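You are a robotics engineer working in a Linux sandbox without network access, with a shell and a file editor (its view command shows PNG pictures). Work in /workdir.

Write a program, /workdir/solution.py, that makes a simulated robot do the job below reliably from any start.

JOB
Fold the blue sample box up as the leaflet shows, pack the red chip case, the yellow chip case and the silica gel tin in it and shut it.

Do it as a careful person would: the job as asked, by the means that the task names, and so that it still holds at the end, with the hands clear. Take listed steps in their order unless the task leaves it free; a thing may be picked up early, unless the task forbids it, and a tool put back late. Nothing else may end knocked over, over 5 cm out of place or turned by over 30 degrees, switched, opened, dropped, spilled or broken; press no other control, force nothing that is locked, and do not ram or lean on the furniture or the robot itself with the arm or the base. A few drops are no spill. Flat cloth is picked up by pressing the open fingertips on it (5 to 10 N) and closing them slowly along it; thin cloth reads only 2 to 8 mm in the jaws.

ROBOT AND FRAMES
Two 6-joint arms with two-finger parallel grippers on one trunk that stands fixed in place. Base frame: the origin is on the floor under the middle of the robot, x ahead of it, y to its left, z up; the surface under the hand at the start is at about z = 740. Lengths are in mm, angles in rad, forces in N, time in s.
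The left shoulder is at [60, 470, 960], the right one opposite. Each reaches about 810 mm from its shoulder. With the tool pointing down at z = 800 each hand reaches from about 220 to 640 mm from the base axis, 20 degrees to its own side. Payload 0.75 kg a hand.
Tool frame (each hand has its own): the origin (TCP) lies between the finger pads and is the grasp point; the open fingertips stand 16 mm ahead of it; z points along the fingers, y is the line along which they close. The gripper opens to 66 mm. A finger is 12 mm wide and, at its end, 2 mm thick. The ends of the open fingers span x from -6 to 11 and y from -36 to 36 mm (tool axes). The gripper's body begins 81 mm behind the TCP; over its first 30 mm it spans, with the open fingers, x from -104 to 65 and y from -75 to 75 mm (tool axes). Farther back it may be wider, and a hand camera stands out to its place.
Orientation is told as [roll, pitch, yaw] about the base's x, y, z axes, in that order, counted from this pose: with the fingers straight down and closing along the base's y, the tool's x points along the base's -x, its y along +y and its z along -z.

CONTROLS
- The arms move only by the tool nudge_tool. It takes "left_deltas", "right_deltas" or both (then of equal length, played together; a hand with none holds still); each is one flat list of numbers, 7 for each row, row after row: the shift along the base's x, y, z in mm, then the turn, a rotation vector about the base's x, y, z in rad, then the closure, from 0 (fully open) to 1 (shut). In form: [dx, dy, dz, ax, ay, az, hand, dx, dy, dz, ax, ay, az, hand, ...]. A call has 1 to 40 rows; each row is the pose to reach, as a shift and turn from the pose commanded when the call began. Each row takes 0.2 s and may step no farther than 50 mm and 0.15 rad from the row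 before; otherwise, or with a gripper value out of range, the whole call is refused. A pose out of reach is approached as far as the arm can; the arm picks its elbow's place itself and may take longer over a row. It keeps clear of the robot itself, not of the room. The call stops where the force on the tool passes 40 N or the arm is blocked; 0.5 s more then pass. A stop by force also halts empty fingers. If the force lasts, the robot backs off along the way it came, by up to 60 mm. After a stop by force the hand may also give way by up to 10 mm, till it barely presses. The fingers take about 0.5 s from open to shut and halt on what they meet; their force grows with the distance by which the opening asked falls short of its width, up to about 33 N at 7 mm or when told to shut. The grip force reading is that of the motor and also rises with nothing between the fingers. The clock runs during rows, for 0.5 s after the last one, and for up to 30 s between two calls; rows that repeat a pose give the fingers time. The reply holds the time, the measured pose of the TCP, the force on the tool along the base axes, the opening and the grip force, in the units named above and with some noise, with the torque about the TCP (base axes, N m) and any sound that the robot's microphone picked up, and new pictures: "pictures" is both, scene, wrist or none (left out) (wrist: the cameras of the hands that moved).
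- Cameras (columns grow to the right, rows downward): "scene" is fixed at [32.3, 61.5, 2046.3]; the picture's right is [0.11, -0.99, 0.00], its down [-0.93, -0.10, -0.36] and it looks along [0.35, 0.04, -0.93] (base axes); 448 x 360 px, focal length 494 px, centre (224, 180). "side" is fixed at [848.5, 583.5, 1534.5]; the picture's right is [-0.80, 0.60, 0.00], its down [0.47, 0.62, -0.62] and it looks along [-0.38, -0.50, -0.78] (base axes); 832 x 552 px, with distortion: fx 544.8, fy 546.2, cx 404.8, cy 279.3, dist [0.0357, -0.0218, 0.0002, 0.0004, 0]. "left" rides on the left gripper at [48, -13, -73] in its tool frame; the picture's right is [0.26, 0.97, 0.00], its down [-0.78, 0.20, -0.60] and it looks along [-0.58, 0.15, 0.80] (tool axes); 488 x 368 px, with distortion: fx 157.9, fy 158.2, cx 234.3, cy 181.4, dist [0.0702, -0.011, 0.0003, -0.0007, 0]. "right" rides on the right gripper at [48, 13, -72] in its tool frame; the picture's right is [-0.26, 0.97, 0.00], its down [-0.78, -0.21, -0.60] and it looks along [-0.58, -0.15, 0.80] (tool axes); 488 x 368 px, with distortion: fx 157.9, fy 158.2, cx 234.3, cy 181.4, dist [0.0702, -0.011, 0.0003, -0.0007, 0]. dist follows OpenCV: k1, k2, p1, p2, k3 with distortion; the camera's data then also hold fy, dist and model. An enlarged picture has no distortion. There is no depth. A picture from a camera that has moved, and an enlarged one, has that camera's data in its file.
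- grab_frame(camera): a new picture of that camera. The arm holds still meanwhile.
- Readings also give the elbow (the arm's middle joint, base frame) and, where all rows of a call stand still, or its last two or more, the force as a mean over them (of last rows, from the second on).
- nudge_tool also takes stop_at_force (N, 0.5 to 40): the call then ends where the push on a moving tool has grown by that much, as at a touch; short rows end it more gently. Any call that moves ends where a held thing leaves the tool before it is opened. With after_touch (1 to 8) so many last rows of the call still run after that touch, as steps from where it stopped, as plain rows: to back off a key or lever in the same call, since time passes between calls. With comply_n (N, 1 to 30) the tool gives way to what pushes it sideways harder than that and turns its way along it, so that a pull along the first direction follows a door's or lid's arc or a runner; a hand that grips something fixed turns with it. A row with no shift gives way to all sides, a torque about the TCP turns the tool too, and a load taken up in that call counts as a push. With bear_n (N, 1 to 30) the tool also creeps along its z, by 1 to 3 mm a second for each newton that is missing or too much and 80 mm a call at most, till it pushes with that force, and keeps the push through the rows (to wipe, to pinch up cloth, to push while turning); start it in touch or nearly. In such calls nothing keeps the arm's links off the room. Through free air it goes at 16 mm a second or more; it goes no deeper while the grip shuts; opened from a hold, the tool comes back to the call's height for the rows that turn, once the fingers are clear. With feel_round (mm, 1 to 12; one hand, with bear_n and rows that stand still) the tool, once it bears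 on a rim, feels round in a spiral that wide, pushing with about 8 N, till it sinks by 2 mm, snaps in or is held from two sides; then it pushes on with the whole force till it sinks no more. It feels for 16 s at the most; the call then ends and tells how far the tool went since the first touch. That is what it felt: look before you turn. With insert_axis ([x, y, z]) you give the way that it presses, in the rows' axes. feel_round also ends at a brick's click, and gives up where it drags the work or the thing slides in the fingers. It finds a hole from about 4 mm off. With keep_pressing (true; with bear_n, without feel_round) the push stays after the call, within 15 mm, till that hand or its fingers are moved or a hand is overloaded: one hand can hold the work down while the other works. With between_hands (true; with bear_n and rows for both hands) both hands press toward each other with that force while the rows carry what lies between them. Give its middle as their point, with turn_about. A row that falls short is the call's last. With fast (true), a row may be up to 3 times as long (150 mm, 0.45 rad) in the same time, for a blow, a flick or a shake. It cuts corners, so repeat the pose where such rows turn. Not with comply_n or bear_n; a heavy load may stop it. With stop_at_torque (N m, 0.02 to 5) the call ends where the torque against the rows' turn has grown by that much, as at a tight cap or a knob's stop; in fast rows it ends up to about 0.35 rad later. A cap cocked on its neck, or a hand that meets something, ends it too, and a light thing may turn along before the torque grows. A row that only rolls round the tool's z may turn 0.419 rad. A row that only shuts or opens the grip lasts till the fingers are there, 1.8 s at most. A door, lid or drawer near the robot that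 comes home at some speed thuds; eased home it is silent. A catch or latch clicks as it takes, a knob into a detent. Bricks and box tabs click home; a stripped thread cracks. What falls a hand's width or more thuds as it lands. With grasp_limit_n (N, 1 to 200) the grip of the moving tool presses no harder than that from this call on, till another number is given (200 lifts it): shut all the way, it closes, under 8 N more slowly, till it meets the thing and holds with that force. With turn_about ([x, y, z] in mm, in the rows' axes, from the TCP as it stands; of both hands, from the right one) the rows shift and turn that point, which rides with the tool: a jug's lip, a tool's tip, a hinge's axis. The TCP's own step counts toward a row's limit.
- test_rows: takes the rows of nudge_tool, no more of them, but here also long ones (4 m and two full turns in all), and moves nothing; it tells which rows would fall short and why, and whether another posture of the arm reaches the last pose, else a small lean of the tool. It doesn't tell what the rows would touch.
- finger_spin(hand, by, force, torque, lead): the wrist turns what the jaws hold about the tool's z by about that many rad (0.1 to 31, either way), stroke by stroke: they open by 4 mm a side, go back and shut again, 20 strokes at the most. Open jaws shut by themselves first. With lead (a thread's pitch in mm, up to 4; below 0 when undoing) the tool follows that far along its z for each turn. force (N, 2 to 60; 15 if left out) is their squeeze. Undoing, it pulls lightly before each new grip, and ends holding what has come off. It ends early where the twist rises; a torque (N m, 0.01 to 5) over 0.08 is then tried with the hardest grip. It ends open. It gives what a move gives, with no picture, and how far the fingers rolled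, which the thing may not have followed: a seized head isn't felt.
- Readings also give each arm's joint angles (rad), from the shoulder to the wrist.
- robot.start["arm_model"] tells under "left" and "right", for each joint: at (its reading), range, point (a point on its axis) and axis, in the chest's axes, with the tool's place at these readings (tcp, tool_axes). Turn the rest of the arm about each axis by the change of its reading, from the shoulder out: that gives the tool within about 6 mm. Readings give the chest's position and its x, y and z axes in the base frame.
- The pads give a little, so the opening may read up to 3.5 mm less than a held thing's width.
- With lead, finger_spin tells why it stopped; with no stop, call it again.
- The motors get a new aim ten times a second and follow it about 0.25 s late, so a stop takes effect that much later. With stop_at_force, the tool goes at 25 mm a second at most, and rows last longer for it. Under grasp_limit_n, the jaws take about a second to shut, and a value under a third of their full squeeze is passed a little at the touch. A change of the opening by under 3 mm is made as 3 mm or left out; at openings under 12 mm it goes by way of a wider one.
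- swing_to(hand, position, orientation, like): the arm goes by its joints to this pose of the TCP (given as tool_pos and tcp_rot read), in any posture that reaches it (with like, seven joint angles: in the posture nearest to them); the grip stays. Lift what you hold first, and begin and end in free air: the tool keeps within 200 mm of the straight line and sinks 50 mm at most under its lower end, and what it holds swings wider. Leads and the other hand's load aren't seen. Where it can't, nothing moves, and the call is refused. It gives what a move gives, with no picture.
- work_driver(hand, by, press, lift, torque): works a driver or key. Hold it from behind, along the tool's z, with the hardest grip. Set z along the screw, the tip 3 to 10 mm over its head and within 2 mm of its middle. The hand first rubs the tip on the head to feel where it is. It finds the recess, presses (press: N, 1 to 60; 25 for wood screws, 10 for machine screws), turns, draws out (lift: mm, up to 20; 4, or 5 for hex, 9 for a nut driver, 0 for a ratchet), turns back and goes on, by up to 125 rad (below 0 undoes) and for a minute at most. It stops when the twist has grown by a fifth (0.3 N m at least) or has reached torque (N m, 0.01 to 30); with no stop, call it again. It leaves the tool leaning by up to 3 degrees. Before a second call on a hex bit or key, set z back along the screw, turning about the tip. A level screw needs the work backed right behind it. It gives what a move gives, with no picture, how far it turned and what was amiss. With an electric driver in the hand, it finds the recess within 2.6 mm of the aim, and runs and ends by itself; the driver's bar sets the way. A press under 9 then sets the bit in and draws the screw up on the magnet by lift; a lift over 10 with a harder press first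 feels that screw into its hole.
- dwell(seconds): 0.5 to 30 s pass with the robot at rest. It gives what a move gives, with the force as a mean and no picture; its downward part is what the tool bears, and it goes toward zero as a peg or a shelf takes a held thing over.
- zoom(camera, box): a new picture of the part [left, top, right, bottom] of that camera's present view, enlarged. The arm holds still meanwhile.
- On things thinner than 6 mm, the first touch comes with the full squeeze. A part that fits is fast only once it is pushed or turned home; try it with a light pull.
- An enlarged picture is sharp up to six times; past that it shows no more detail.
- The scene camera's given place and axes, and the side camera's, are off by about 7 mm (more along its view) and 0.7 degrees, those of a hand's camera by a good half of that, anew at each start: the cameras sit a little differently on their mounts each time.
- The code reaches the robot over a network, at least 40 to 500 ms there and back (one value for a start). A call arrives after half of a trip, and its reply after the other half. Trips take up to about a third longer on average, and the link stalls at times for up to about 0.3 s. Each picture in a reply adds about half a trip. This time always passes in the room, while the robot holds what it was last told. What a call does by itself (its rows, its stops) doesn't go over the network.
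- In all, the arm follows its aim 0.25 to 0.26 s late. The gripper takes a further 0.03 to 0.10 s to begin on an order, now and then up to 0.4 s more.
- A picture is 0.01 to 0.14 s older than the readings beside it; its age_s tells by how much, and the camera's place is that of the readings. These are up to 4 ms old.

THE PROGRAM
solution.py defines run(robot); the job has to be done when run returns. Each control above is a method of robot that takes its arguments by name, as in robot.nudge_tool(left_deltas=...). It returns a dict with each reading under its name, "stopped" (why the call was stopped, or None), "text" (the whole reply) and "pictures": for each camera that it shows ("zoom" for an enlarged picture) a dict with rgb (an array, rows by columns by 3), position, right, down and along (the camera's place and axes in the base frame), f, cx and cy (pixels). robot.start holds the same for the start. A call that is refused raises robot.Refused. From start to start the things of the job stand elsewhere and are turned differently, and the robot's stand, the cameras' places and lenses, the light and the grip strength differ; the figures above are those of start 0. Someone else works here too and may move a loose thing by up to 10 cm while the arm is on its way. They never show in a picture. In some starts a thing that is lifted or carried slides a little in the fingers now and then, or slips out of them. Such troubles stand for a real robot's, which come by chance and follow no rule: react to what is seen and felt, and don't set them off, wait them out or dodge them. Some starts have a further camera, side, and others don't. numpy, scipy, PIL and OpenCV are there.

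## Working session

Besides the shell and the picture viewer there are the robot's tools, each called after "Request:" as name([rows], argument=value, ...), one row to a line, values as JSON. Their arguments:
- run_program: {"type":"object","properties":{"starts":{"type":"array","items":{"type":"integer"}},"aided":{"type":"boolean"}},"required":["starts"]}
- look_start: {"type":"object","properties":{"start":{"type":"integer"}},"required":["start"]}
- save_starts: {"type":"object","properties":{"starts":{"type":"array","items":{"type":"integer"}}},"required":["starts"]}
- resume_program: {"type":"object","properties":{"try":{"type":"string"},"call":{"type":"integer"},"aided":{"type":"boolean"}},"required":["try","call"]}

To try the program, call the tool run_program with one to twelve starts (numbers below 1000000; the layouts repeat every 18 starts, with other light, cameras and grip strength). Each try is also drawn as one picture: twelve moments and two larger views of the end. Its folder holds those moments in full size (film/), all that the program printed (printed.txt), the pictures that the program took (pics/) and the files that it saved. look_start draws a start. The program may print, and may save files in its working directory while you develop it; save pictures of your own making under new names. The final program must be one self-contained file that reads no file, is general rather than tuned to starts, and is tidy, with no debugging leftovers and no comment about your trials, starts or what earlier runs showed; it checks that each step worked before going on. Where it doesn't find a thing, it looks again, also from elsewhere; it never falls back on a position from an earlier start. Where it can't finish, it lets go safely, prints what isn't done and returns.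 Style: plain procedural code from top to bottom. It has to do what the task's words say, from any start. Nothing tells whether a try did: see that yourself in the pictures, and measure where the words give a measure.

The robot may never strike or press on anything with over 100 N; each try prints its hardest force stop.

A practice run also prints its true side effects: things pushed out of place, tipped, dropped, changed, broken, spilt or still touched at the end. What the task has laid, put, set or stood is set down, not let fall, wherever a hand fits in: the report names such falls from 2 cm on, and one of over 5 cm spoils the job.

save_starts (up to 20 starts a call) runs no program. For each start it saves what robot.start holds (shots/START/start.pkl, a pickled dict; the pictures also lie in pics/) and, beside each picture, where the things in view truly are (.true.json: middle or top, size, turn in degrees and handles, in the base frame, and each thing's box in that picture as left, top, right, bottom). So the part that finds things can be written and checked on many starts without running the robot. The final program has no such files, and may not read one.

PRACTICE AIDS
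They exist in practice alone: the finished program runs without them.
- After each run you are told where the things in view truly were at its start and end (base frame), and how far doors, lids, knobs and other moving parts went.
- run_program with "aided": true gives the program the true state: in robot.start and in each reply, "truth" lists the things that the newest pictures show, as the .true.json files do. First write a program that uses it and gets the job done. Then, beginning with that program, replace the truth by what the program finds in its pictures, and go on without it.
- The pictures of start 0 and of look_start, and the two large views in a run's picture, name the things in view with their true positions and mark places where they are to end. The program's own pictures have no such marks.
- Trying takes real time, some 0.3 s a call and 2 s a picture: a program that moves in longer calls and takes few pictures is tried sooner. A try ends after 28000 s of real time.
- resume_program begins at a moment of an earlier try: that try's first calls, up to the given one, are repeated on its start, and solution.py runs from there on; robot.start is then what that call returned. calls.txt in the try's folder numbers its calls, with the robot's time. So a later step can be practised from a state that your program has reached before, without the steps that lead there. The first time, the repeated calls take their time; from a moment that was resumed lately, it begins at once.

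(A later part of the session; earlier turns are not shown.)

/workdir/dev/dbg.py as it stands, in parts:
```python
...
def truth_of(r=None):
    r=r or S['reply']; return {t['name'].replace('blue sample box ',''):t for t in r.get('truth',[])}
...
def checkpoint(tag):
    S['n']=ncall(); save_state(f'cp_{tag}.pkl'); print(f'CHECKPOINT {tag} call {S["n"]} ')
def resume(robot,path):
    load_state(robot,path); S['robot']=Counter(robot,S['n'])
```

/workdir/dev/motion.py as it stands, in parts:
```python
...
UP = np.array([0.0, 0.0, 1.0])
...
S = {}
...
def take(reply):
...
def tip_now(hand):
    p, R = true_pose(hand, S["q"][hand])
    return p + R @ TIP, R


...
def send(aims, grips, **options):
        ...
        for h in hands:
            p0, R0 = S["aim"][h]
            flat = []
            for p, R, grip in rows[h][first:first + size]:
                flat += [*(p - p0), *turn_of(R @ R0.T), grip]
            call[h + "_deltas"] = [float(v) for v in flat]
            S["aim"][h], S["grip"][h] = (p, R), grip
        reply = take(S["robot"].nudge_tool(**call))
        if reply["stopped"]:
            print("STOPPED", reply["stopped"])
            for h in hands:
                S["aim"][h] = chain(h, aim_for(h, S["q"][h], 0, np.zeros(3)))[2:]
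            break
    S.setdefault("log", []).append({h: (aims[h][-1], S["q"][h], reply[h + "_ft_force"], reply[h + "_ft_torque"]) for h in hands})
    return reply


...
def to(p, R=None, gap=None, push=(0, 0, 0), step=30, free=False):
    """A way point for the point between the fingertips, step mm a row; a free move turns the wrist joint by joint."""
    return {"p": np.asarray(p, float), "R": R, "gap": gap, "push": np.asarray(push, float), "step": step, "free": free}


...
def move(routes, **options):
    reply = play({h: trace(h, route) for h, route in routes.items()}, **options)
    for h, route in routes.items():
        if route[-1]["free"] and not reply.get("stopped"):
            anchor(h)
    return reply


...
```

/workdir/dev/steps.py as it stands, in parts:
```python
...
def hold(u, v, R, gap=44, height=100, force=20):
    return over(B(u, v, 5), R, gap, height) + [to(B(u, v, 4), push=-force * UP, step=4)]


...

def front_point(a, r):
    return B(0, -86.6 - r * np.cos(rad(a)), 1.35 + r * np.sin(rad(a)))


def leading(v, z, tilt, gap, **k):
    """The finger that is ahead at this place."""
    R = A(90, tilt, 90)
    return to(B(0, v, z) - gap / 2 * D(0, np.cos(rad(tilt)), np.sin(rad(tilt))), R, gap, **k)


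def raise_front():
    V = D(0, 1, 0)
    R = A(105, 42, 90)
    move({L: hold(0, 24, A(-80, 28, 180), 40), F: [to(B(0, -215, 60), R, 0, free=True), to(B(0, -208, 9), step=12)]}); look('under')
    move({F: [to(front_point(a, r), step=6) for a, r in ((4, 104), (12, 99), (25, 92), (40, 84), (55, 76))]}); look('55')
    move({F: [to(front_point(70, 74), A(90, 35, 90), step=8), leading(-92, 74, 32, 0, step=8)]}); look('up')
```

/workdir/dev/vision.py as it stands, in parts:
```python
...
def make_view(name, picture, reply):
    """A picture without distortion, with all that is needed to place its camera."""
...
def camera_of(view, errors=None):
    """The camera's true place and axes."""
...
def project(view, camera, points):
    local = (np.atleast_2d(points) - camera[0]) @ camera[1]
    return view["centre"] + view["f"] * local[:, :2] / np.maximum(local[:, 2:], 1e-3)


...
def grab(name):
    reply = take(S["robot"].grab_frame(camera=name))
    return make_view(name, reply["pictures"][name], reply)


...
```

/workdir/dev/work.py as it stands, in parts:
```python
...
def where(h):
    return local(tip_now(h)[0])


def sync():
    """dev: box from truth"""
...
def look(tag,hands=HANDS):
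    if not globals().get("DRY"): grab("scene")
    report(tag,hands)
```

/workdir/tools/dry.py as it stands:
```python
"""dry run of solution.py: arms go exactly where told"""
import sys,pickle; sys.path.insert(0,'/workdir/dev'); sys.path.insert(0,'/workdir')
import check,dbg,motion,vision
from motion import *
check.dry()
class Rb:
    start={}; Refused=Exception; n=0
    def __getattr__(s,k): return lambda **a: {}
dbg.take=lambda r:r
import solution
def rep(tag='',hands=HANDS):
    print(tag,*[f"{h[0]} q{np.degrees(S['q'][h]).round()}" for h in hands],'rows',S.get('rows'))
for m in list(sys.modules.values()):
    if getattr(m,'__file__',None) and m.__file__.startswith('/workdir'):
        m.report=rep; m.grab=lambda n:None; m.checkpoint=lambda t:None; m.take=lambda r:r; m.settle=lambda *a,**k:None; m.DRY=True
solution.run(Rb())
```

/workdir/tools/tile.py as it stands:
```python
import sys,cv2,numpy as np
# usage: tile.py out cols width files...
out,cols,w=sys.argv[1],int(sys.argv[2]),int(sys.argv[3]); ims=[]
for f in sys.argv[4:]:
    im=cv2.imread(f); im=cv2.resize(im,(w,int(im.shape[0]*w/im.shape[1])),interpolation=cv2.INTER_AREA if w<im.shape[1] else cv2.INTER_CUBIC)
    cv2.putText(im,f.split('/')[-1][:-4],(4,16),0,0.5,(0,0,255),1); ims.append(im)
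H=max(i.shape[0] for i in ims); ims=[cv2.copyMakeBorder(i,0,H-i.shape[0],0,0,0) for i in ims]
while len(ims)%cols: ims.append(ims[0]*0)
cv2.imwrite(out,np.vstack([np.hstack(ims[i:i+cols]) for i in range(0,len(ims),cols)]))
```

Request:
resume_program(try="033_start0", call=110, aided=true)

```text
start 0: the program ran to its end; ended at 313 s after 13 calls; force stops 0; side effects: flat box is still touched; picture: runs/034_start0/film.png
truly, at the start (base frame, mm): blue sample box middle [434.0, 20.0, 741.0], turned -3.0 degrees; red chip case middle [616.0, -199.0, 749.0], turned -67.0 degrees; blue sample box inside top [434.0, 22.0, 743.0], turned -3.0 degrees; yellow chip case middle [430.0, -234.0, 749.0], turned 151.0 degrees; silica gel tin middle [633.0, 447.0, 748.0], turned -105.0 degrees; blue sample box left front ear middle [322.0, -87.0, 741.0], turned to -0.0 degrees (shut 90.0, open 0.0); blue sample box left lid wing middle [347.0, 247.0, 741.0], turned to 0.0 degrees (shut 90.0, open 0.0); blue sample box wall top middle [428.0, -121.0, 741.0], turned to -0.0 degrees (shut 90.0, open 0.0); blue sample box inner wall middle [426.0, -149.0, 741.0], turned to -0.0 degrees (shut 90.0, open 0.0); blue sample box front wall middle [429.0, -92.0, 741.0], turned to -0.0 degrees (shut 90.0, open 0.0); blue sample box left back ear middle [332.0, 137.0, 741.0], turned to 0.0 degrees (shut 90.0, open 0.0); blue sample box lid middle [443.0, 239.0, 741.0], turned to 0.0 degrees (shut 90.0, open 0.0); blue sample box back wall middle [439.0, 132.0, 741.0], turned to -0.0 degrees (shut 90.0, open 0.0); blue sample box left side middle [327.0, 25.0, 741.0], turned to -0.0 degrees (shut 90.0, open 0.0); blue sample box lid flap middle [448.0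, 342.0, 741.0], turned to 0.0 degrees (shut 90.0, open 0.0); blue sample box right lid wing middle [540.0, 238.0, 741.0], turned to 0.0 degrees (shut 90.0, open 0.0)
truly, at the end (base frame, mm): blue sample box middle [423.0, 20.0, 741.0], turned -16.0 degrees; red chip case middle [616.0, -199.0, 749.0], turned -67.0 degrees; blue sample box inside top [423.0, 22.0, 743.0], turned -16.0 degrees; yellow chip case middle [430.0, -234.0, 749.0], turned 151.0 degrees; silica gel tin middle [633.0, 447.0, 748.0], turned -105.0 degrees; blue sample box wall top middle [400.0, -60.0, 794.0], turned to 69.6 degrees (shut 90.0, open 0.0); blue sample box left back ear middle [396.0, 121.0, 767.0], turned to 76.3 degrees (shut 90.0, open 0.0); blue sample box inner wall middle [401.0, -56.0, 770.0], turned to 108.6 degrees (shut 90.0, open 0.0); blue sample box front wall middle [399.0, -63.0, 767.0], turned to 89.8 degrees (shut 90.0, open 0.0); blue sample box back wall middle [453.0, 128.0, 742.0], turned to 0.0 degrees (shut 90.0, open 0.0); blue sample box left side middle [344.0, 42.0, 767.0], turned to 90.2 degrees (shut 90.0, open 0.0); blue sample box right side middle [501.0, -2.0, 767.0], turned to 89.9 degrees (shut 90.0, open 0.0); blue sample box right front ear middle [450.0, -74.0, 767.0], turned to 89.6 degrees (shut 90.0, open 0.0); blue sample box left front ear middle [350.0, -46.0, 767.0], turned to 89.6 degrees (shut 90.0, open 0.0); blue sample box right back ear middle [531.0, 106.0, 767.0], turned to 1.0 degrees (shut 90.0, open 0.0); blue sample box lid middle [482.0, 231.0, 742.0], turned to -0.0 degrees (shut 90.0, open 0.0)
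truly, parts that move: blue sample box left front ear turns from 90 (shut) to 0 (open) degrees: -0 at the start, -0 to 94 on the way, 89.6 at the end; blue sample box left lid wing turns from 90 (shut) to 0 (open) degrees: 0 at the start, 0 to 0.2 on the way, 0.2 at the end; blue sample box wall top turns from 90 (shut) to 0 (open) degrees: -0 at the start, -0 to 97.6 on the way, 69.6 at the end; blue sample box inner wall turns from 90 (shut) to 0 (open) degrees: -0 at the start, -0 to 109.2 on the way, 108.6 at the end; blue sample box front wall turns from 90 (shut) to 0 (open) degrees: -0 at the start, -0 to 90.8 on the way, 89.8 at the end; blue sample box left back ear turns from 90 (shut) to 0 (open) degrees: 0 at the start, 0 to 76.4 on the way, 76.3 at the end; blue sample box lid turns from 90 (shut) to 0 (open) degrees: 0 at the start, -0.1 to 0 on the way, -0 at the end; blue sample box back wall turns from 90 (shut) to 0 (open) degrees: -0 at the start, -0 to 0.1 on the way, 0 at the end
down t=300 | r [-3,-81,8] e[-3,0,0] 0d F[0,2,1] g65.9 | [422,22,741]-16.0 fwall=90 iwall=46 lbear=76 lfear=90 lside=90 rfear=90 rside=90 wtop=97
CHECKPOINT down call 113 
   CLOSE {'hands': (9, 'cam/rail', 1)}
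gap 40 t=303 | r [-3,-73,10] e[-3,2,2] 1d F[1,4,-1] g40.2 | [422,20,741]-16.0 fwall=88 iwall=53 lbear=76 lfear=90 lside=90 rfear=90 rside=90 wtop=96
[] ['stopped', 'text', 'time', 'stops so far', 'truth', 'pictures']
   CLOSE {'hands': (8, 'cam/rail', 0)}
gap 28 t=305 | r [-3,-73,9] e[-3,0,1] 0d F[0,2,0] g28.9 | [422,20,741]-16.0 fwall=89 iwall=58 lbear=76 lfear=90 lside=90 rfear=90 rside=90 wtop=97
[] ['stopped', 'text', 'time', 'stops so far', 'truth', 'pictures']
   CLOSE {'hands': (12, 'cam/rail', 0)}
gap 20 t=307 | r [-3,-76,10] e[-3,1,2] 0d F[-1,-1,-3] g22.4 | [422,20,741]-16.0 fwall=89 iwall=73 lbear=76 lfear=90 lside=90 rfear=90 rside=90 wtop=89
[] ['stopped', 'text', 'time', 'stops so far', 'truth', 'pictures']
gap 0 t=309 | r [-3,-82,11] e[-3,0,3] 0d F[-1,-2,-1] g8.4 | [423,20,741]-16.0 fwall=90 iwall=109 lbear=76 lfear=90 lside=90 rfear=90 rside=90 wtop=71
[] ['stopped', 'text', 'time', 'stops so far', 'truth', 'pictures']
off t=313 | l [-1,26,5] e[-1,2,1] 1d F[-3,3,21] g38.6 | r [-2,-84,88] e[-2,-1,-2] 0d F[3,6,-1] g40.2 | [423,20,741]-16.0 fwall=90 iwall=109 lbear=76 lfear=90 lside=90 rfear=90 rside=90 wtop=70
CHECKPOINT front call 123
```

```bash
cd /workdir; tail -14 runs/034_start0/calls.txt | cut -c1-200; ls runs/034_start0/pics | tail -6; python - <<'E'
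import json,glob
f=sorted(glob.glob('runs/034_start0/pics/*.json'))[-1]; print(f, open(f).read()[:600])
E
```

```text
110 295.1 s grab_frame
111 295.3 s grab_frame
112 300.4 s nudge_tool
113 300.6 s grab_frame
114 302.8 s nudge_tool
115 302.9 s grab_frame
116 304.9 s nudge_tool
117 305.0 s grab_frame
118 307.0 s nudge_tool
119 307.1 s grab_frame
120 309.3 s nudge_tool
121 309.4 s grab_frame
122 312.8 s nudge_tool
123 312.9 s grab_frame
156_scene.json
156_scene.png
158_scene.json
158_scene.png
160_scene.json
160_scene.png
runs/034_start0/pics/160_scene.json {"position": [32.3, 61.5, 2046.3], "right": [0.1107, -0.9939, 0.0], "down": [-0.9285, -0.1034, -0.3568], "along": [0.3546, 0.0395, -0.9342], "f": 494.5, "cx": 224.0, "cy": 180.0, "age_s": 0.088}
```

```bash
cd /workdir; python - <<'E'
s=open('dev/motion.py').read()
s=s.replace("""        if reply["stopped"]:
            print("STOPPED\"""","""        odd = [l for l in reply["text"].split("\\n") if not l.startswith(("left", "right", "time", "chest", "stop"))]
        if odd:
            print("   TEXT", odd, {k: v for k, v in reply.items() if not k.startswith(("left", "right", "time", "chest", "stop", "text", "truth", "pic"))})
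        if reply["stopped"]:
            print("STOPPED\"""")
open('dev/motion.py','w').write(s)
E
cat > solution.py <<'E'
import sys,pickle,time; sys.path.insert(0,'/workdir/dev')
from steps import *
def run(robot):
    resume(robot,'/workdir/runs/034_start0/cp_down.pkl')
    sync()
    move({F:[to(B(0,-73,8),gap=28,step=6),to(B(0,-82,8),gap=0,step=4)],L:[to(B(0,24,4),push=-20*UP)]},rest=4); look(f'shut',[F])
    move({F:[to(B(0,-83,8),gap=40),to(B(0,-83,75),step=15)],L:[to(B(0,24,4),push=-20*UP)]}); look('off',[F])
    R=A(90,0,0)
    move({F:[to(B(0,-81,70),R,60,free=True),to(B(0,-81,58),step=5)]}); look('over',[F])
    for f in (8,16,25):
        move({F:[to(B(0,-81,54),push=-f*UP,step=2)]},rest=2); look(f'press {f}',[F])
    move({F:[to(B(0,-81,54),step=4),to(B(0,-81,90),step=12)]}); look('off',[F])
    checkpoint('front')
E
python tools/dry.py | grep -v rows
```

```text
   CLOSE {'hands': (7, 'cam/rail', 1)}
```

Request:
resume_program(try="034_start0", call=113, aided=true)

```text
start 0: the program ran to its end; ended at 324 s after 15 calls; force stops 0; side effects: flat box is still touched; picture: runs/035_start0/film.png
truly, at the start (base frame, mm): blue sample box middle [434.0, 20.0, 741.0], turned -3.0 degrees; red chip case middle [616.0, -199.0, 749.0], turned -67.0 degrees; blue sample box inside top [434.0, 22.0, 743.0], turned -3.0 degrees; yellow chip case middle [430.0, -234.0, 749.0], turned 151.0 degrees; silica gel tin middle [633.0, 447.0, 748.0], turned -105.0 degrees; blue sample box left front ear middle [322.0, -87.0, 741.0], turned to -0.0 degrees (shut 90.0, open 0.0); blue sample box left lid wing middle [347.0, 247.0, 741.0], turned to 0.0 degrees (shut 90.0, open 0.0); blue sample box wall top middle [428.0, -121.0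, 741.0], turned to -0.0 degrees (shut 90.0, open 0.0); blue sample box inner wall middle [426.0, -149.0, 741.0], turned to -0.0 degrees (shut 90.0, open 0.0); blue sample box front wall middle [429.0, -92.0, 741.0], turned to -0.0 degrees (shut 90.0, open 0.0); blue sample box left back ear middle [332.0, 137.0, 741.0], turned to 0.0 degrees (shut 90.0, open 0.0); blue sample box lid middle [443.0, 239.0, 741.0], turned to 0.0 degrees (shut 90.0, open 0.0); blue sample box back wall middle [439.0, 132.0, 741.0], turned to -0.0 degrees (shut 90.0, open 0.0); blue sample box left side middle [327.0, 25.0, 741.0], turned to -0.0 degrees (shut 90.0, open 0.0); blue sample box lid flap middle [448.0, 342.0, 741.0], turned to 0.0 degrees (shut 90.0, open 0.0); blue sample box right lid wing middle [540.0, 238.0, 741.0], turned to 0.0 degrees (shut 90.0, open 0.0)
truly, at the end (base frame, mm): blue sample box middle [423.0, 20.0, 741.0], turned -16.0 degrees; red chip case middle [616.0, -199.0, 749.0], turned -67.0 degrees; blue sample box inside top [423.0, 21.0, 743.0], turned -16.0 degrees; yellow chip case middle [430.0, -234.0, 749.0], turned 151.0 degrees; silica gel tin middle [633.0, 447.0, 748.0], turned -105.0 degrees; blue sample box inner wall middle [398.0, -69.0, 793.0], turned to 63.6 degrees (shut 90.0, open 0.0); blue sample box wall top middle [391.0, -93.0, 785.0], turned to 53.6 degrees (shut 90.0, open 0.0); blue sample box left back ear middle [395.0, 121.0, 767.0], turned to 76.3 degrees (shut 90.0, open 0.0); blue sample box back wall middle [453.0, 128.0, 742.0], turned to 0.0 degrees (shut 90.0, open 0.0); blue sample box left side middle [344.0, 42.0, 767.0], turned to 90.0 degrees (shut 90.0, open 0.0); blue sample box front wall middle [395.0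, -79.0, 762.0], turned to 51.2 degrees (shut 90.0, open 0.0); blue sample box right side middle [502.0, -2.0, 767.0], turned to 87.6 degrees (shut 90.0, open 0.0); blue sample box right back ear middle [532.0, 105.0, 767.0], turned to 1.0 degrees (shut 90.0, open 0.0); blue sample box lid middle [482.0, 231.0, 742.0], turned to -0.0 degrees (shut 90.0, open 0.0); blue sample box left lid wing middle [390.0, 260.0, 742.0], turned to 0.2 degrees (shut 90.0, open 0.0); blue sample box right lid wing middle [576.0, 208.0, 742.0], turned to 0.5 degrees (shut 90.0, open 0.0)
truly, parts that move: blue sample box left front ear turns from 90 (shut) to 0 (open) degrees: -0 at the start, -0 to -0 on the way, -0 at the end; blue sample box left lid wing turns from 90 (shut) to 0 (open) degrees: 0 at the start, 0 to 0.2 on the way, 0.2 at the end; blue sample box wall top turns from 90 (shut) to 0 (open) degrees: -0 at the start, -0 to 97.6 on the way, 53.6 at the end; blue sample box inner wall turns from 90 (shut) to 0 (open) degrees: -0 at the start, -0 to 110.1 on the way, 63.6 at the end; blue sample box front wall turns from 90 (shut) to 0 (open) degrees: -0 at the start, -0 to 90.3 on the way, 51.2 at the end; blue sample box left back ear turns from 90 (shut) to 0 (open) degrees: 0 at the start, 0 to 76.4 on the way, 76.3 at the end; blue sample box lid turns from 90 (shut) to 0 (open) degrees: 0 at the start, 0 to 0 on the way, -0 at the end; blue sample box back wall turns from 90 (shut) to 0 (open) degrees: -0 at the start, -0 to -0 on the way, 0 at the end
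   CLOSE {'hands': (8, 'cam/rail', 1)}
shut t=304 | r [-4,-82,10] e[-4,0,2] 0d F[1,1,5] g8.4 | [422,20,741]-16.0 fwall=90 iwall=110 lbear=76 lside=90 rside=90 wtop=70
off t=307 | r [-1,-84,76] e[-1,-1,1] 0d F[0,0,-2] g39.7 | [422,20,741]-16.0 fwall=90 iwall=109 lbear=76 lside=90 rside=90 wtop=70
over t=312 | r [-2,-83,59] e[-2,-2,1] 0d F[1,3,0] g58.9 | [423,20,741]-16.0 fwall=90 iwall=108 lbear=76 lside=90 rside=90 wtop=70
press 8 t=315 | r [-2,-82,56] e[-2,-1,2] 0d F[-1,-3,6] g58.9 | [423,20,741]-16.0 fwall=90 iwall=108 lbear=76 lside=90 rside=90 wtop=70
press 16 t=317 | r [-2,-81,56] e[-2,0,2] 0d F[-2,-3,14] g58.6 | [423,20,741]-16.0 fwall=90 iwall=108 lbear=76 lside=90 rside=90 wtop=70
press 25 t=320 | r [-2,-81,56] e[-2,0,2] 0d F[-3,-4,23] g58.6 | [423,20,741]-16.0 fwall=90 iwall=108 lbear=76 lside=90 rside=90 wtop=70
off t=324 | r [-2,-82,89] e[-2,-1,-1] 0d F[-1,-1,-1] g58.9 | [423,20,741]-16.0 fwall=51 iwall=64 lbear=76 lside=90 rside=88 wtop=54
CHECKPOINT front call 128
```

```bash
cd /workdir; cat > solution.py <<'E'
import sys,pickle,time; sys.path.insert(0,'/workdir/dev')
from steps import *
def run(robot):
    resume(robot,'/workdir/runs/034_start0/cp_down.pkl')
    sync()
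    move({F:[to(B(0,-73,10),gap=28,step=6),to(B(0,-82,10),gap=0,step=4)],L:[to(B(0,24,4),push=-20*UP)]},rest=4); look(f'shut',[F])
    checkpoint('squeezed')
    for lim,z,f in ((14,10,0),(14,7,22),(8,7,0),(8,5,16),(200,5,0),(200,4,28)):
        r=move({F:[to(B(0,-83,z),push=-f*UP,step=2)]},rest=3,grasp_limit_n=lim); look(f'lim {lim} push {f} grip {r.get("right_grip_force")}',[F])
    move({F:[to(B(0,-83,8),gap=40),to(B(0,-83,75),step=15)],L:[to(B(0,24,4),push=-20*UP)]}); look('off',[F])
    checkpoint('front')
E
python tools/dry.py | grep -v rows
```

```text
   CLOSE {'hands': (8, 'cam/rail', 1)}
```

Request:
resume_program(try="034_start0", call=113, aided=true)

```text
start 0: the program ran to its end; ended at 330 s after 17 calls; force stops 1, the hardest at 40 N; side effects: flat box is still touched; picture: runs/036_start0/film.png
truly, at the start (base frame, mm): blue sample box middle [434.0, 20.0, 741.0], turned -3.0 degrees; red chip case middle [616.0, -199.0, 749.0], turned -67.0 degrees; blue sample box inside top [434.0, 22.0, 743.0], turned -3.0 degrees; yellow chip case middle [430.0, -234.0, 749.0], turned 151.0 degrees; silica gel tin middle [633.0, 447.0, 748.0], turned -105.0 degrees; blue sample box left front ear middle [322.0, -87.0, 741.0], turned to -0.0 degrees (shut 90.0, open 0.0); blue sample box left lid wing middle [347.0, 247.0, 741.0], turned to 0.0 degrees (shut 90.0, open 0.0); blue sample box wall top middle [428.0, -121.0, 741.0], turned to -0.0 degrees (shut 90.0, open 0.0); blue sample box inner wall middle [426.0, -149.0, 741.0], turned to -0.0 degrees (shut 90.0, open 0.0); blue sample box front wall middle [429.0, -92.0, 741.0], turned to -0.0 degrees (shut 90.0, open 0.0); blue sample box left back ear middle [332.0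, 137.0, 741.0], turned to 0.0 degrees (shut 90.0, open 0.0); blue sample box lid middle [443.0, 239.0, 741.0], turned to 0.0 degrees (shut 90.0, open 0.0); blue sample box back wall middle [439.0, 132.0, 741.0], turned to -0.0 degrees (shut 90.0, open 0.0); blue sample box left side middle [327.0, 25.0, 741.0], turned to -0.0 degrees (shut 90.0, open 0.0); blue sample box lid flap middle [448.0, 342.0, 741.0], turned to 0.0 degrees (shut 90.0, open 0.0); blue sample box right lid wing middle [540.0, 238.0, 741.0], turned to 0.0 degrees (shut 90.0, open 0.0)
truly, at the end (base frame, mm): blue sample box middle [425.0, 12.0, 741.0], turned -15.0 degrees; red chip case middle [616.0, -199.0, 749.0], turned -67.0 degrees; blue sample box inside top [425.0, 14.0, 743.0], turned -15.0 degrees; yellow chip case middle [430.0, -234.0, 749.0], turned 151.0 degrees; silica gel tin middle [633.0, 447.0, 748.0], turned -105.0 degrees; blue sample box wall top middle [403.0, -68.0, 794.0], turned to 69.5 degrees (shut 90.0, open 0.0); blue sample box inner wall middle [404.0, -64.0, 770.0], turned to 108.9 degrees (shut 90.0, open 0.0); blue sample box front wall middle [402.0, -71.0, 767.0], turned to 89.8 degrees (shut 90.0, open 0.0); blue sample box left back ear middle [397.0, 113.0, 767.0], turned to 76.1 degrees (shut 90.0, open 0.0); blue sample box back wall middle [455.0, 121.0, 741.0], turned to 0.0 degrees (shut 90.0, open 0.0); blue sample box left side middle [346.0, 34.0, 767.0], turned to 90.2 degrees (shut 90.0, open 0.0); blue sample box right side middle [504.0, -9.0, 767.0], turned to 89.7 degrees (shut 90.0, open 0.0); blue sample box right back ear middle [533.0, 99.0, 767.0], turned to 1.0 degrees (shut 90.0, open 0.0); blue sample box lid middle [483.0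, 224.0, 742.0], turned to -0.0 degrees (shut 90.0, open 0.0); blue sample box left lid wing middle [390.0, 253.0, 742.0], turned to 0.2 degrees (shut 90.0, open 0.0); blue sample box right lid wing middle [577.0, 201.0, 742.0], turned to 0.5 degrees (shut 90.0, open 0.0)
truly, parts that move: blue sample box left front ear turns from 90 (shut) to 0 (open) degrees: -0 at the start, -0 to -0 on the way, -0 at the end; blue sample box left lid wing turns from 90 (shut) to 0 (open) degrees: 0 at the start, 0 to 0.2 on the way, 0.2 at the end; blue sample box wall top turns from 90 (shut) to 0 (open) degrees: -0 at the start, -0 to 97.6 on the way, 69.5 at the end; blue sample box inner wall turns from 90 (shut) to 0 (open) degrees: -0 at the start, -0 to 109.9 on the way, 108.9 at the end; blue sample box front wall turns from 90 (shut) to 0 (open) degrees: -0 at the start, -0 to 90.4 on the way, 89.8 at the end; blue sample box left back ear turns from 90 (shut) to 0 (open) degrees: 0 at the start, 0 to 76.4 on the way, 76.1 at the end; blue sample box lid turns from 90 (shut) to 0 (open) degrees: 0 at the start, -0.1 to 0 on the way, -0 at the end; blue sample box back wall turns from 90 (shut) to 0 (open) degrees: -0 at the start, -0 to 0.5 on the way, 0 at the end
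   CLOSE {'hands': (8, 'cam/rail', 1)}
STOPPED stopped in row 4 (left hand): the force on the tool passed its limit at 40 N (the readings are from after the stop); the commanded pose is now the measured one
shut t=302 | r [-5,-75,7] e[-5,7,-3] 1d F[2,5,2] g28.6 | [421,19,741]-16.0 fwall=89 iwall=61 lbear=76 lside=90 rside=90 wtop=97
CHECKPOINT squeezed call 116 
   CLOSE {'hands': (12, 'cam/rail', 0)}
lim 14 push 0 grip 11.3 t=306 | r [-2,-87,8] e[-2,-4,-2] 1d F[-2,-4,0] g24.6 | [421,8,742]-15.0 fwall=89 iwall=67 lbear=76 lside=90 rside=90 wtop=94
lim 14 push 22 grip 12.3 t=310 | r [-2,-87,2] e[-2,-4,-5] 1d F[-1,-1,19] g24.3 | [421,7,741]-15.0 fwall=89 iwall=72 lbear=76 lside=90 rside=90 wtop=90
lim 8 push 0 grip 6.8 t=313 | r [-1,-87,3] e[-1,-4,-4] 1d F[1,2,-1] g24.3 | [421,7,742]-15.0 fwall=89 iwall=72 lbear=76 lside=90 rside=90 wtop=90
lim 8 push 16 grip 6.4 t=316 | r [-1,-87,3] e[-1,-4,-2] 1d F[0,1,16] g24.3 | [421,7,741]-15.0 fwall=89 iwall=72 lbear=76 lside=90 rside=90 wtop=90
lim 200 push 0 grip 27.8 t=320 | r [1,-89,3] e[1,-6,-2] 1d F[0,-2,3] g8.4 | [425,12,741]-15.0 fwall=90 iwall=110 lbear=76 lside=90 rside=90 wtop=70
lim 200 push 28 grip 28.8 t=324 | r [1,-89,3] e[1,-6,-1] 1d F[-1,-2,30] g8.4 | [425,13,741]-15.0 fwall=90 iwall=110 lbear=76 lside=90 rside=90 wtop=70
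   CLOSE {'hands': (9, 'cam/rail', 11)}
off t=329 | r [0,-87,72] e[0,-4,-3] 1d F[0,0,0] g40.5 | [425,12,741]-15.0 fwall=90 iwall=109 lbear=76 lside=90 rside=90 wtop=70
CHECKPOINT front call 130
```

```bash
cd /workdir; cat > solution.py <<'E'
import sys,pickle,time; sys.path.insert(0,'/workdir/dev')
from steps import *
def shot(name,pts,tag,margin=25):
    if globals().get('DRY'): return
    v=grab(name); cam=camera_of(v); px=project(v,cam,np.array(pts))
    lo,hi=np.maximum(px.min(0)-margin,0),np.minimum(px.max(0)+margin,[487,367])
    r=take(S['robot'].zoom(camera=name,box=[float(x) for x in (*lo,*hi)]))
    z=make_view(name,r['pictures']['zoom'],r); pickle.dump((z,S['errors'],S['frame'],S['box']),open(tag+'.pkl','wb'))
    cv2.imwrite(tag+'.png',z['rgb'][...,::-1])
def run(robot):
    resume(robot,'/workdir/runs/036_start0/cp_front.pkl')
    sync()
    move({F:[to(B(80,-220,150),step=30)]})
    move({L:[to(tip_now(L)[0],step=4),to(B(0,24,30),step=10),to(B(-20,-20,20),A(-80,35,180),66,step=15)]}); look('looking',[L])
    shot(L,[B(-70,-78,0),B(-15,-78,20)],'tab1',10)
    move({L:[to(B(-20,-20,60),step=15),to(B(-40,-45,12),A(-75,25,0),66,free=True)]}); look('looking',[L])
    shot(L,[B(-70,-78,0),B(-15,-78,20)],'tab2',10)
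E
python tools/dry.py
```

```text
looking l q[44. 44. 86. 51. 34. 94.] rows 31
looking l q[ 51.  45.  82.  30.  34. -57.] rows 64
```

Request:
resume_program(try="036_start0", call=130, aided=true)

```text
start 0: the program ran to its end; ended at 346 s after 10 calls; force stops 1, the hardest at 40 N; side effects: flat box left side is still touched; picture: runs/037_start0/film.png
truly, at the start (base frame, mm): blue sample box middle [434.0, 20.0, 741.0], turned -3.0 degrees; red chip case middle [616.0, -199.0, 749.0], turned -67.0 degrees; blue sample box inside top [434.0, 22.0, 743.0], turned -3.0 degrees; yellow chip case middle [430.0, -234.0, 749.0], turned 151.0 degrees; silica gel tin middle [633.0, 447.0, 748.0], turned -105.0 degrees; blue sample box left front ear middle [322.0, -87.0, 741.0], turned to -0.0 degrees (shut 90.0, open 0.0); blue sample box left lid wing middle [347.0, 247.0, 741.0], turned to 0.0 degrees (shut 90.0, open 0.0); blue sample box wall top middle [428.0, -121.0, 741.0], turned to -0.0 degrees (shut 90.0, open 0.0); blue sample box inner wall middle [426.0, -149.0, 741.0], turned to -0.0 degrees (shut 90.0, open 0.0); blue sample box front wall middle [429.0, -92.0, 741.0], turned to -0.0 degrees (shut 90.0, open 0.0); blue sample box left back ear middle [332.0, 137.0, 741.0], turned to 0.0 degrees (shut 90.0, open 0.0); blue sample box lid middle [443.0, 239.0, 741.0], turned to 0.0 degrees (shut 90.0, open 0.0); blue sample box back wall middle [439.0, 132.0, 741.0], turned to -0.0 degrees (shut 90.0, open 0.0); blue sample box left side middle [327.0, 25.0, 741.0], turned to -0.0 degrees (shut 90.0, open 0.0); blue sample box lid flap middle [448.0, 342.0, 741.0], turned to 0.0 degrees (shut 90.0, open 0.0);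 blue sample box right lid wing middle [540.0, 238.0, 741.0], turned to 0.0 degrees (shut 90.0, open 0.0)
truly, at the end (base frame, mm): blue sample box middle [403.0, 14.0, 741.0], turned -18.0 degrees; red chip case middle [616.0, -199.0, 749.0], turned -67.0 degrees; blue sample box inside top [404.0, 16.0, 743.0], turned -18.0 degrees; yellow chip case middle [430.0, -234.0, 749.0], turned 151.0 degrees; silica gel tin middle [633.0, 447.0, 748.0], turned -105.0 degrees; blue sample box inner wall middle [379.0, -62.0, 770.0], turned to 108.1 degrees (shut 90.0, open 0.0); blue sample box front wall middle [377.0, -69.0, 767.0], turned to 89.8 degrees (shut 90.0, open 0.0); blue sample box wall top middle [378.0, -66.0, 794.0], turned to 69.8 degrees (shut 90.0, open 0.0); blue sample box left side middle [325.0, 39.0, 767.0], turned to 88.3 degrees (shut 90.0, open 0.0); blue sample box right side middle [481.0, -11.0, 767.0], turned to 89.7 degrees (shut 90.0, open 0.0); blue sample box left back ear middle [379.0, 116.0, 768.0], turned to 76.1 degrees (shut 90.0, open 0.0); blue sample box back wall middle [437.0, 121.0, 741.0], turned to 0.0 degrees (shut 90.0, open 0.0); blue sample box right back ear middle [514.0, 96.0, 767.0], turned to 1.0 degrees (shut 90.0, open 0.0); blue sample box lid middle [470.0, 223.0, 741.0], turned to -0.0 degrees (shut 90.0, open 0.0); blue sample box left lid wing middle [378.0, 255.0, 742.0], turned to 0.2 degrees (shut 90.0, open 0.0); blue sample box right lid wing middle [563.0, 197.0, 742.0], turned to 0.4 degrees (shut 90.0, open 0.0)
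truly, parts that move: blue sample box left front ear turns from 90 (shut) to 0 (open) degrees: -0 at the start, -0 to -0 on the way, -0 at the end; blue sample box left lid wing turns from 90 (shut) to 0 (open) degrees: 0 at the start, 0 to 0.2 on the way, 0.2 at the end; blue sample box wall top turns from 90 (shut) to 0 (open) degrees: -0 at the start, -0 to 97.6 on the way, 69.8 at the end; blue sample box inner wall turns from 90 (shut) to 0 (open) degrees: -0 at the start, -0 to 109.9 on the way, 108.1 at the end; blue sample box front wall turns from 90 (shut) to 0 (open) degrees: -0 at the start, -0 to 90.4 on the way, 89.8 at the end; blue sample box left back ear turns from 90 (shut) to 0 (open) degrees: 0 at the start, 0 to 76.4 on the way, 76.1 at the end; blue sample box lid turns from 90 (shut) to 0 (open) degrees: 0 at the start, -0.1 to 0 on the way, -0 at the end; blue sample box back wall turns from 90 (shut) to 0 (open) degrees: -0 at the start, -0 to 0.5 on the way, 0 at the end
looking t=337 | l [-21,-20,18] e[-1,1,-2] 0d F[-1,2,0] g65.9 | [416,10,741]-14.0 fwall=90 iwall=108 lbear=76 lside=90 rside=90 wtop=70
looking t=345 | l [-38,-45,11] e[2,0,-1] 1d F[1,0,0] g65.9 | [403,14,741]-18.0 fwall=90 iwall=108 lbear=76 lside=88 rside=90 wtop=70
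```

```bash
cd /workdir; python tools/tile.py view/a.png 2 600 runs/037_start0/tab1.png runs/037_start0/tab2.png; python -c "
import cv2; print(cv2.imread('view/a.png').shape)"
```

```text
(457, 1200, 3)
```

View /workdir/view/a.png

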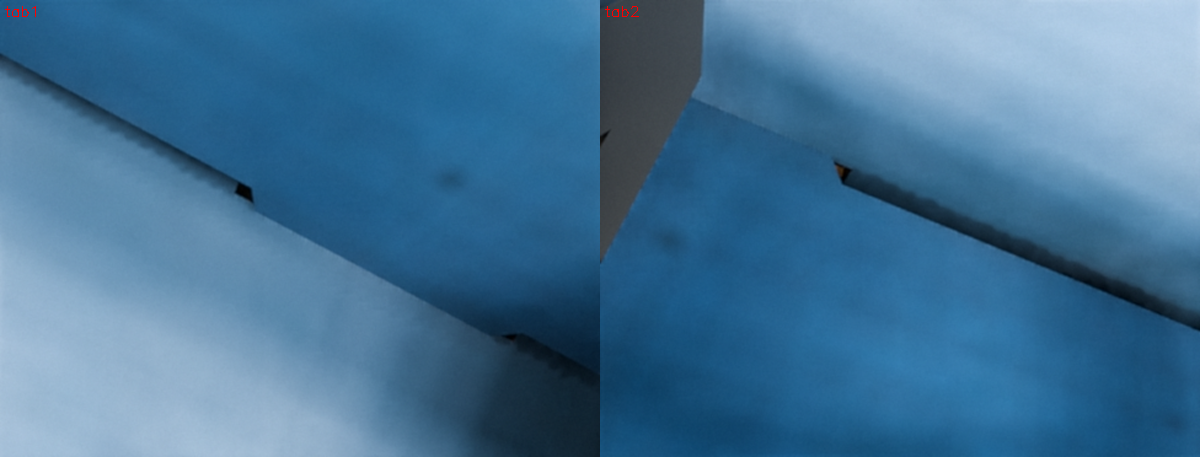

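```bash
cd /workdir
cat > solution.py <<'E'
import sys,pickle,time; sys.path.insert(0,'/workdir/dev')
from steps import *
def fine(tag):
    if globals().get('DRY'): return
    grab('scene'); T=truth_of(); r=S['readings']
    print(tag,[T.get(n,{}).get('now') for n in('front wall','wall top','inner wall')],where(F).round(1),r['right_ft_force'],S['gap'][F],r['right_grip_force'])
def run(robot):
    resume(robot,'/workdir/runs/034_start0/cp_down.pkl')
    sync()
    move({L:[to(tip_now(L)[0],step=4),to(B(0,40,50),step=10),to(B(-40,90,120),step=20)]})
    move({F:[to(B(0,-82,12),gap=28,step=6),to(B(0,-83,12),gap=0,step=4)]},rest=4); sync(); fine(f'shut')
    checkpoint('squeezed')
    p=where(F)
    for lim,dz,f in ((14,0,0),(14,-1,16),(9,0,0),(9,-2,14),(6,-2,0),(6,-3,10),(4,-3,0),(4,-4,8),(200,-3,0)):
        r=move({F:[to(B(p[0],p[1],p[2]+dz),push=-f*UP,step=2)]},rest=3,grasp_limit_n=lim); fine(f'lim {lim} push {f}')
    move({F:[to(B(p[0],p[1],10),gap=40),to(B(p[0],p[1],75),step=15)]}); fine('off')
    checkpoint('front')
E
python tools/dry.py | grep -v rows
```

```text
(no output)
```

Request:
resume_program(try="034_start0", call=113, aided=true)

```text
start 0: the program ran to its end; ended at 337 s after 25 calls; force stops 0; side effects: none; picture: runs/038_start0/film.png
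truly, at the start (base frame, mm): blue sample box middle [434.0, 20.0, 741.0], turned -3.0 degrees; red chip case middle [616.0, -199.0, 749.0], turned -67.0 degrees; blue sample box inside top [434.0, 22.0, 743.0], turned -3.0 degrees; yellow chip case middle [430.0, -234.0, 749.0], turned 151.0 degrees; silica gel tin middle [633.0, 447.0, 748.0], turned -105.0 degrees; blue sample box left front ear middle [322.0, -87.0, 741.0], turned to -0.0 degrees (shut 90.0, open 0.0); blue sample box left lid wing middle [347.0, 247.0, 741.0], turned to 0.0 degrees (shut 90.0, open 0.0); blue sample box wall top middle [428.0, -121.0, 741.0], turned to -0.0 degrees (shut 90.0, open 0.0); blue sample box inner wall middle [426.0, -149.0, 741.0], turned to -0.0 degrees (shut 90.0, open 0.0); blue sample box front wall middle [429.0, -92.0, 741.0], turned to -0.0 degrees (shut 90.0, open 0.0); blue sample box left back ear middle [332.0, 137.0, 741.0], turned to 0.0 degrees (shut 90.0, open 0.0); blue sample box lid middle [443.0, 239.0, 741.0], turned to 0.0 degrees (shut 90.0, open 0.0); blue sample box back wall middle [439.0, 132.0, 741.0], turned to -0.0 degrees (shut 90.0, open 0.0); blue sample box left side middle [327.0, 25.0, 741.0], turned to -0.0 degrees (shut 90.0, open 0.0); blue sample box lid flap middle [448.0, 342.0, 741.0], turned to 0.0 degrees (shut 90.0, open 0.0); blue sample box right lid wing middle [540.0, 238.0, 741.0], turned to 0.0 degrees (shut 90.0, open 0.0)
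truly, at the end (base frame, mm): blue sample box middle [434.0, 38.0, 742.0], turned -19.0 degrees; red chip case middle [616.0, -199.0, 749.0], turned -67.0 degrees; blue sample box inside top [435.0, 40.0, 743.0], turned -19.0 degrees; yellow chip case middle [430.0, -234.0, 749.0], turned 151.0 degrees; silica gel tin middle [633.0, 447.0, 748.0], turned -105.0 degrees; blue sample box inner wall middle [394.0, -76.0, 813.0], turned to 17.5 degrees (shut 90.0, open 0.0); blue sample box wall top middle [394.0, -75.0, 784.0], turned to 22.8 degrees (shut 90.0, open 0.0); blue sample box front wall middle [400.0, -59.0, 761.0], turned to 50.6 degrees (shut 90.0, open 0.0); blue sample box right front ear middle [457.0, -61.0, 769.0], turned to 84.3 degrees (shut 90.0, open 0.0); blue sample box left front ear middle [357.0, -25.0, 767.0], turned to 87.1 degrees (shut 90.0, open 0.0); blue sample box left back ear middle [413.0, 141.0, 767.0], turned to 75.9 degrees (shut 90.0, open 0.0); blue sample box left side middle [357.0, 65.0, 767.0], turned to 89.8 degrees (shut 90.0, open 0.0); blue sample box back wall middle [472.0, 144.0, 741.0], turned to -0.0 degrees (shut 90.0, open 0.0); blue sample box right side middle [513.0, 10.0, 767.0], turned to 86.4 degrees (shut 90.0, open 0.0); blue sample box right back ear middle [549.0, 116.0, 767.0], turned to 1.0 degrees (shut 90.0, open 0.0); blue sample box left lid wing middle [417.0, 280.0, 742.0], turned to 0.2 degrees (shut 90.0, open 0.0)
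truly, parts that move: blue sample box left front ear turns from 90 (shut) to 0 (open) degrees: -0 at the start, -0 to 87.1 on the way, 87.1 at the end; blue sample box left lid wing turns from 90 (shut) to 0 (open) degrees: 0 at the start, 0 to 0.2 on the way, 0.2 at the end; blue sample box wall top turns from 90 (shut) to 0 (open) degrees: -0 at the start, -0 to 97.6 on the way, 22.8 at the end; blue sample box inner wall turns from 90 (shut) to 0 (open) degrees: -0 at the start, -0 to 46.7 on the way, 17.5 at the end; blue sample box front wall turns from 90 (shut) to 0 (open) degrees: -0 at the start, -0 to 90.3 on the way, 50.6 at the end; blue sample box left back ear turns from 90 (shut) to 0 (open) degrees: 0 at the start, 0 to 76.4 on the way, 75.9 at the end; blue sample box lid turns from 90 (shut) to 0 (open) degrees: 0 at the start, -0.1 to 0 on the way, 0 at the end; blue sample box back wall turns from 90 (shut) to 0 (open) degrees: -0 at the start, -0 to 0.3 on the way, -0 at the end
shut [73.8, 19.8, 12.5] [ -2.9 -91.1  20.5] [-1.2, -2.4, 3.4] 7.6 10.4
CHECKPOINT squeezed call 118 
lim 14 push 0 [80.2, 8.3, 12.4] [ -3.3 -89.7  21.9] [4.2, 4.6, 1.5] 3.5 15.3
lim 14 push 16 [79.5, 8.1, 13.0] [ -3.2 -91.   20.6] [0.2, -1.1, 12.9] 3.5 15.0
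lim 9 push 0 [79.5, 7.7, 13.0] [ -3.1 -91.3  20.8] [0.1, 0.3, -1.2] 3.5 14.2
lim 9 push 14 [79.2, 7.5, 13.2] [ -3.  -90.9  20.7] [-2.6, -0.5, 11.7] 3.2 14.8
lim 6 push 0 [78.9, 7.2, 13.3] [ -3.1 -90.5  20.9] [1.6, 1.6, 1.5] 3.2 14.9
lim 6 push 10 [78.1, 7.1, 13.5] [ -3.1 -90.5  20.6] [2.1, 0.4, 11.2] 3.2 14.5
lim 4 push 0 [77.7, 6.9, 13.5] [ -2.7 -90.   20.8] [2.7, 2.1, 4.9] 3.2 14.1
lim 4 push 8 [77.0, 6.9, 13.7] [ -2.8 -90.2  20.6] [-0.7, 0.7, 9.9] 3.2 14.0
lim 200 push 0 [76.7, 6.8, 13.7] [ -3.2 -90.9  21.1] [-3.3, -2.9, 0.3] 3.2 14.2
off [50.6, 22.8, 17.5] [ -4.4 -92.4  74.8] [3.1, 2.5, -0.9] 39.7 0.0
CHECKPOINT front call 138
```

```bash
cd /workdir
python - <<'E'
s=open('dev/steps.py').read()
s=s[:s.index('def front_point')]
s+='''def front_point(a, r):
    return B(28, -86.6 - r * np.cos(rad(a)), 1.35 + r * np.sin(rad(a)))


def leading(v, z, tilt, gap, **k):
    """The finger that is ahead at this place."""
    R = A(90, tilt, 90)
    return to(B(28, v, z) - gap / 2 * D(0, np.cos(rad(tilt)), np.sin(rad(tilt))), R, gap, **k)


def raise_front():
    V, spot = D(0, 1, 0), B(-24, 24, 4)
    R = A(105, 42, 90)
    move({L: hold(-24, 24, A(-80, 28, 180), 36), F: [to(B(28, -215, 60), R, 0, free=True), to(B(28, -208, 9), step=12)]}); look('under')
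    move({F: [to(front_point(a, r), step=6) for a, r in ((4, 104), (12, 99), (25, 92), (40, 84), (55, 76))]
          + [to(front_point(70, 74), A(90, 35, 90), step=8), leading(-92, 74, 32, 0, step=8), leading(-88, 74, 32, 36, push=3 * V)]}); look('up')
    route = []
    for psi, r, tilt, force in ((15, 21, 32, 12), (45, 18, 25, 15), (70, 17, 20, 17), (90, 17, 15, 18)):
        push = force * D(0, np.cos(rad(psi + 10)), -np.sin(rad(psi + 10)))
        route.append(leading(-86.6 + r * np.sin(rad(psi)) - 2 * np.cos(rad(psi)), 52.35 + r * np.cos(rad(psi)), tilt, 36, push=push, step=4))
    move({F: route}); look('topped')
    move({F: [leading(v, z, t, g, push=-f * UP, step=6) for v, z, t, g, f in ((-55, 50, 10, 60, 4), (-48, 40, 5, 66, 4), (-48, 10, 0, 66, 3))]}); look('down')
    move({F: [to(B(28, -73, 10), gap=28, step=6), to(B(28, -82, 10), gap=0, step=4)]}, rest=4, grasp_limit_n=200); look('squeezed')
'''
open('dev/steps.py','w').write(s)
E
cat > solution.py <<'E'
import sys,pickle,time; sys.path.insert(0,'/workdir/dev')
from steps import *
def fine(tag):
    if globals().get('DRY'): return
    grab('scene'); T=truth_of(); r=S['readings']
    print(tag,[T.get(n,{}).get('now') for n in('front wall','wall top','inner wall')],where(F).round(1),r['right_ft_force'],S['gap'][F],r['right_grip_force'])
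def run(robot):
    resume(robot,'/workdir/runs/032_start0/cp_tipped.pkl')
    sync()
    raise_front(); sync(); fine('shut'); checkpoint('squeezed')
    P=lambda z:B(28,-83.3,z)
    for lim in (8,14):
        move({F:[to(P(10),gap=18),to(P(20),step=5)]},rest=2); fine('open')
        move({F:[to(P(20),gap=0)]},rest=5,grasp_limit_n=lim); fine(f'lim {lim}')
        move({F:[to(P(18),push=-10*UP,step=1),to(P(12),push=-min(2*lim,22)*UP,step=1)]},rest=2); fine('slid')
    move({F:[to(P(14),gap=40),to(P(75),step=15)]}); fine('off')
    checkpoint('front')
E
python tools/dry.py | grep -v rows
```

```text
(no output)
```

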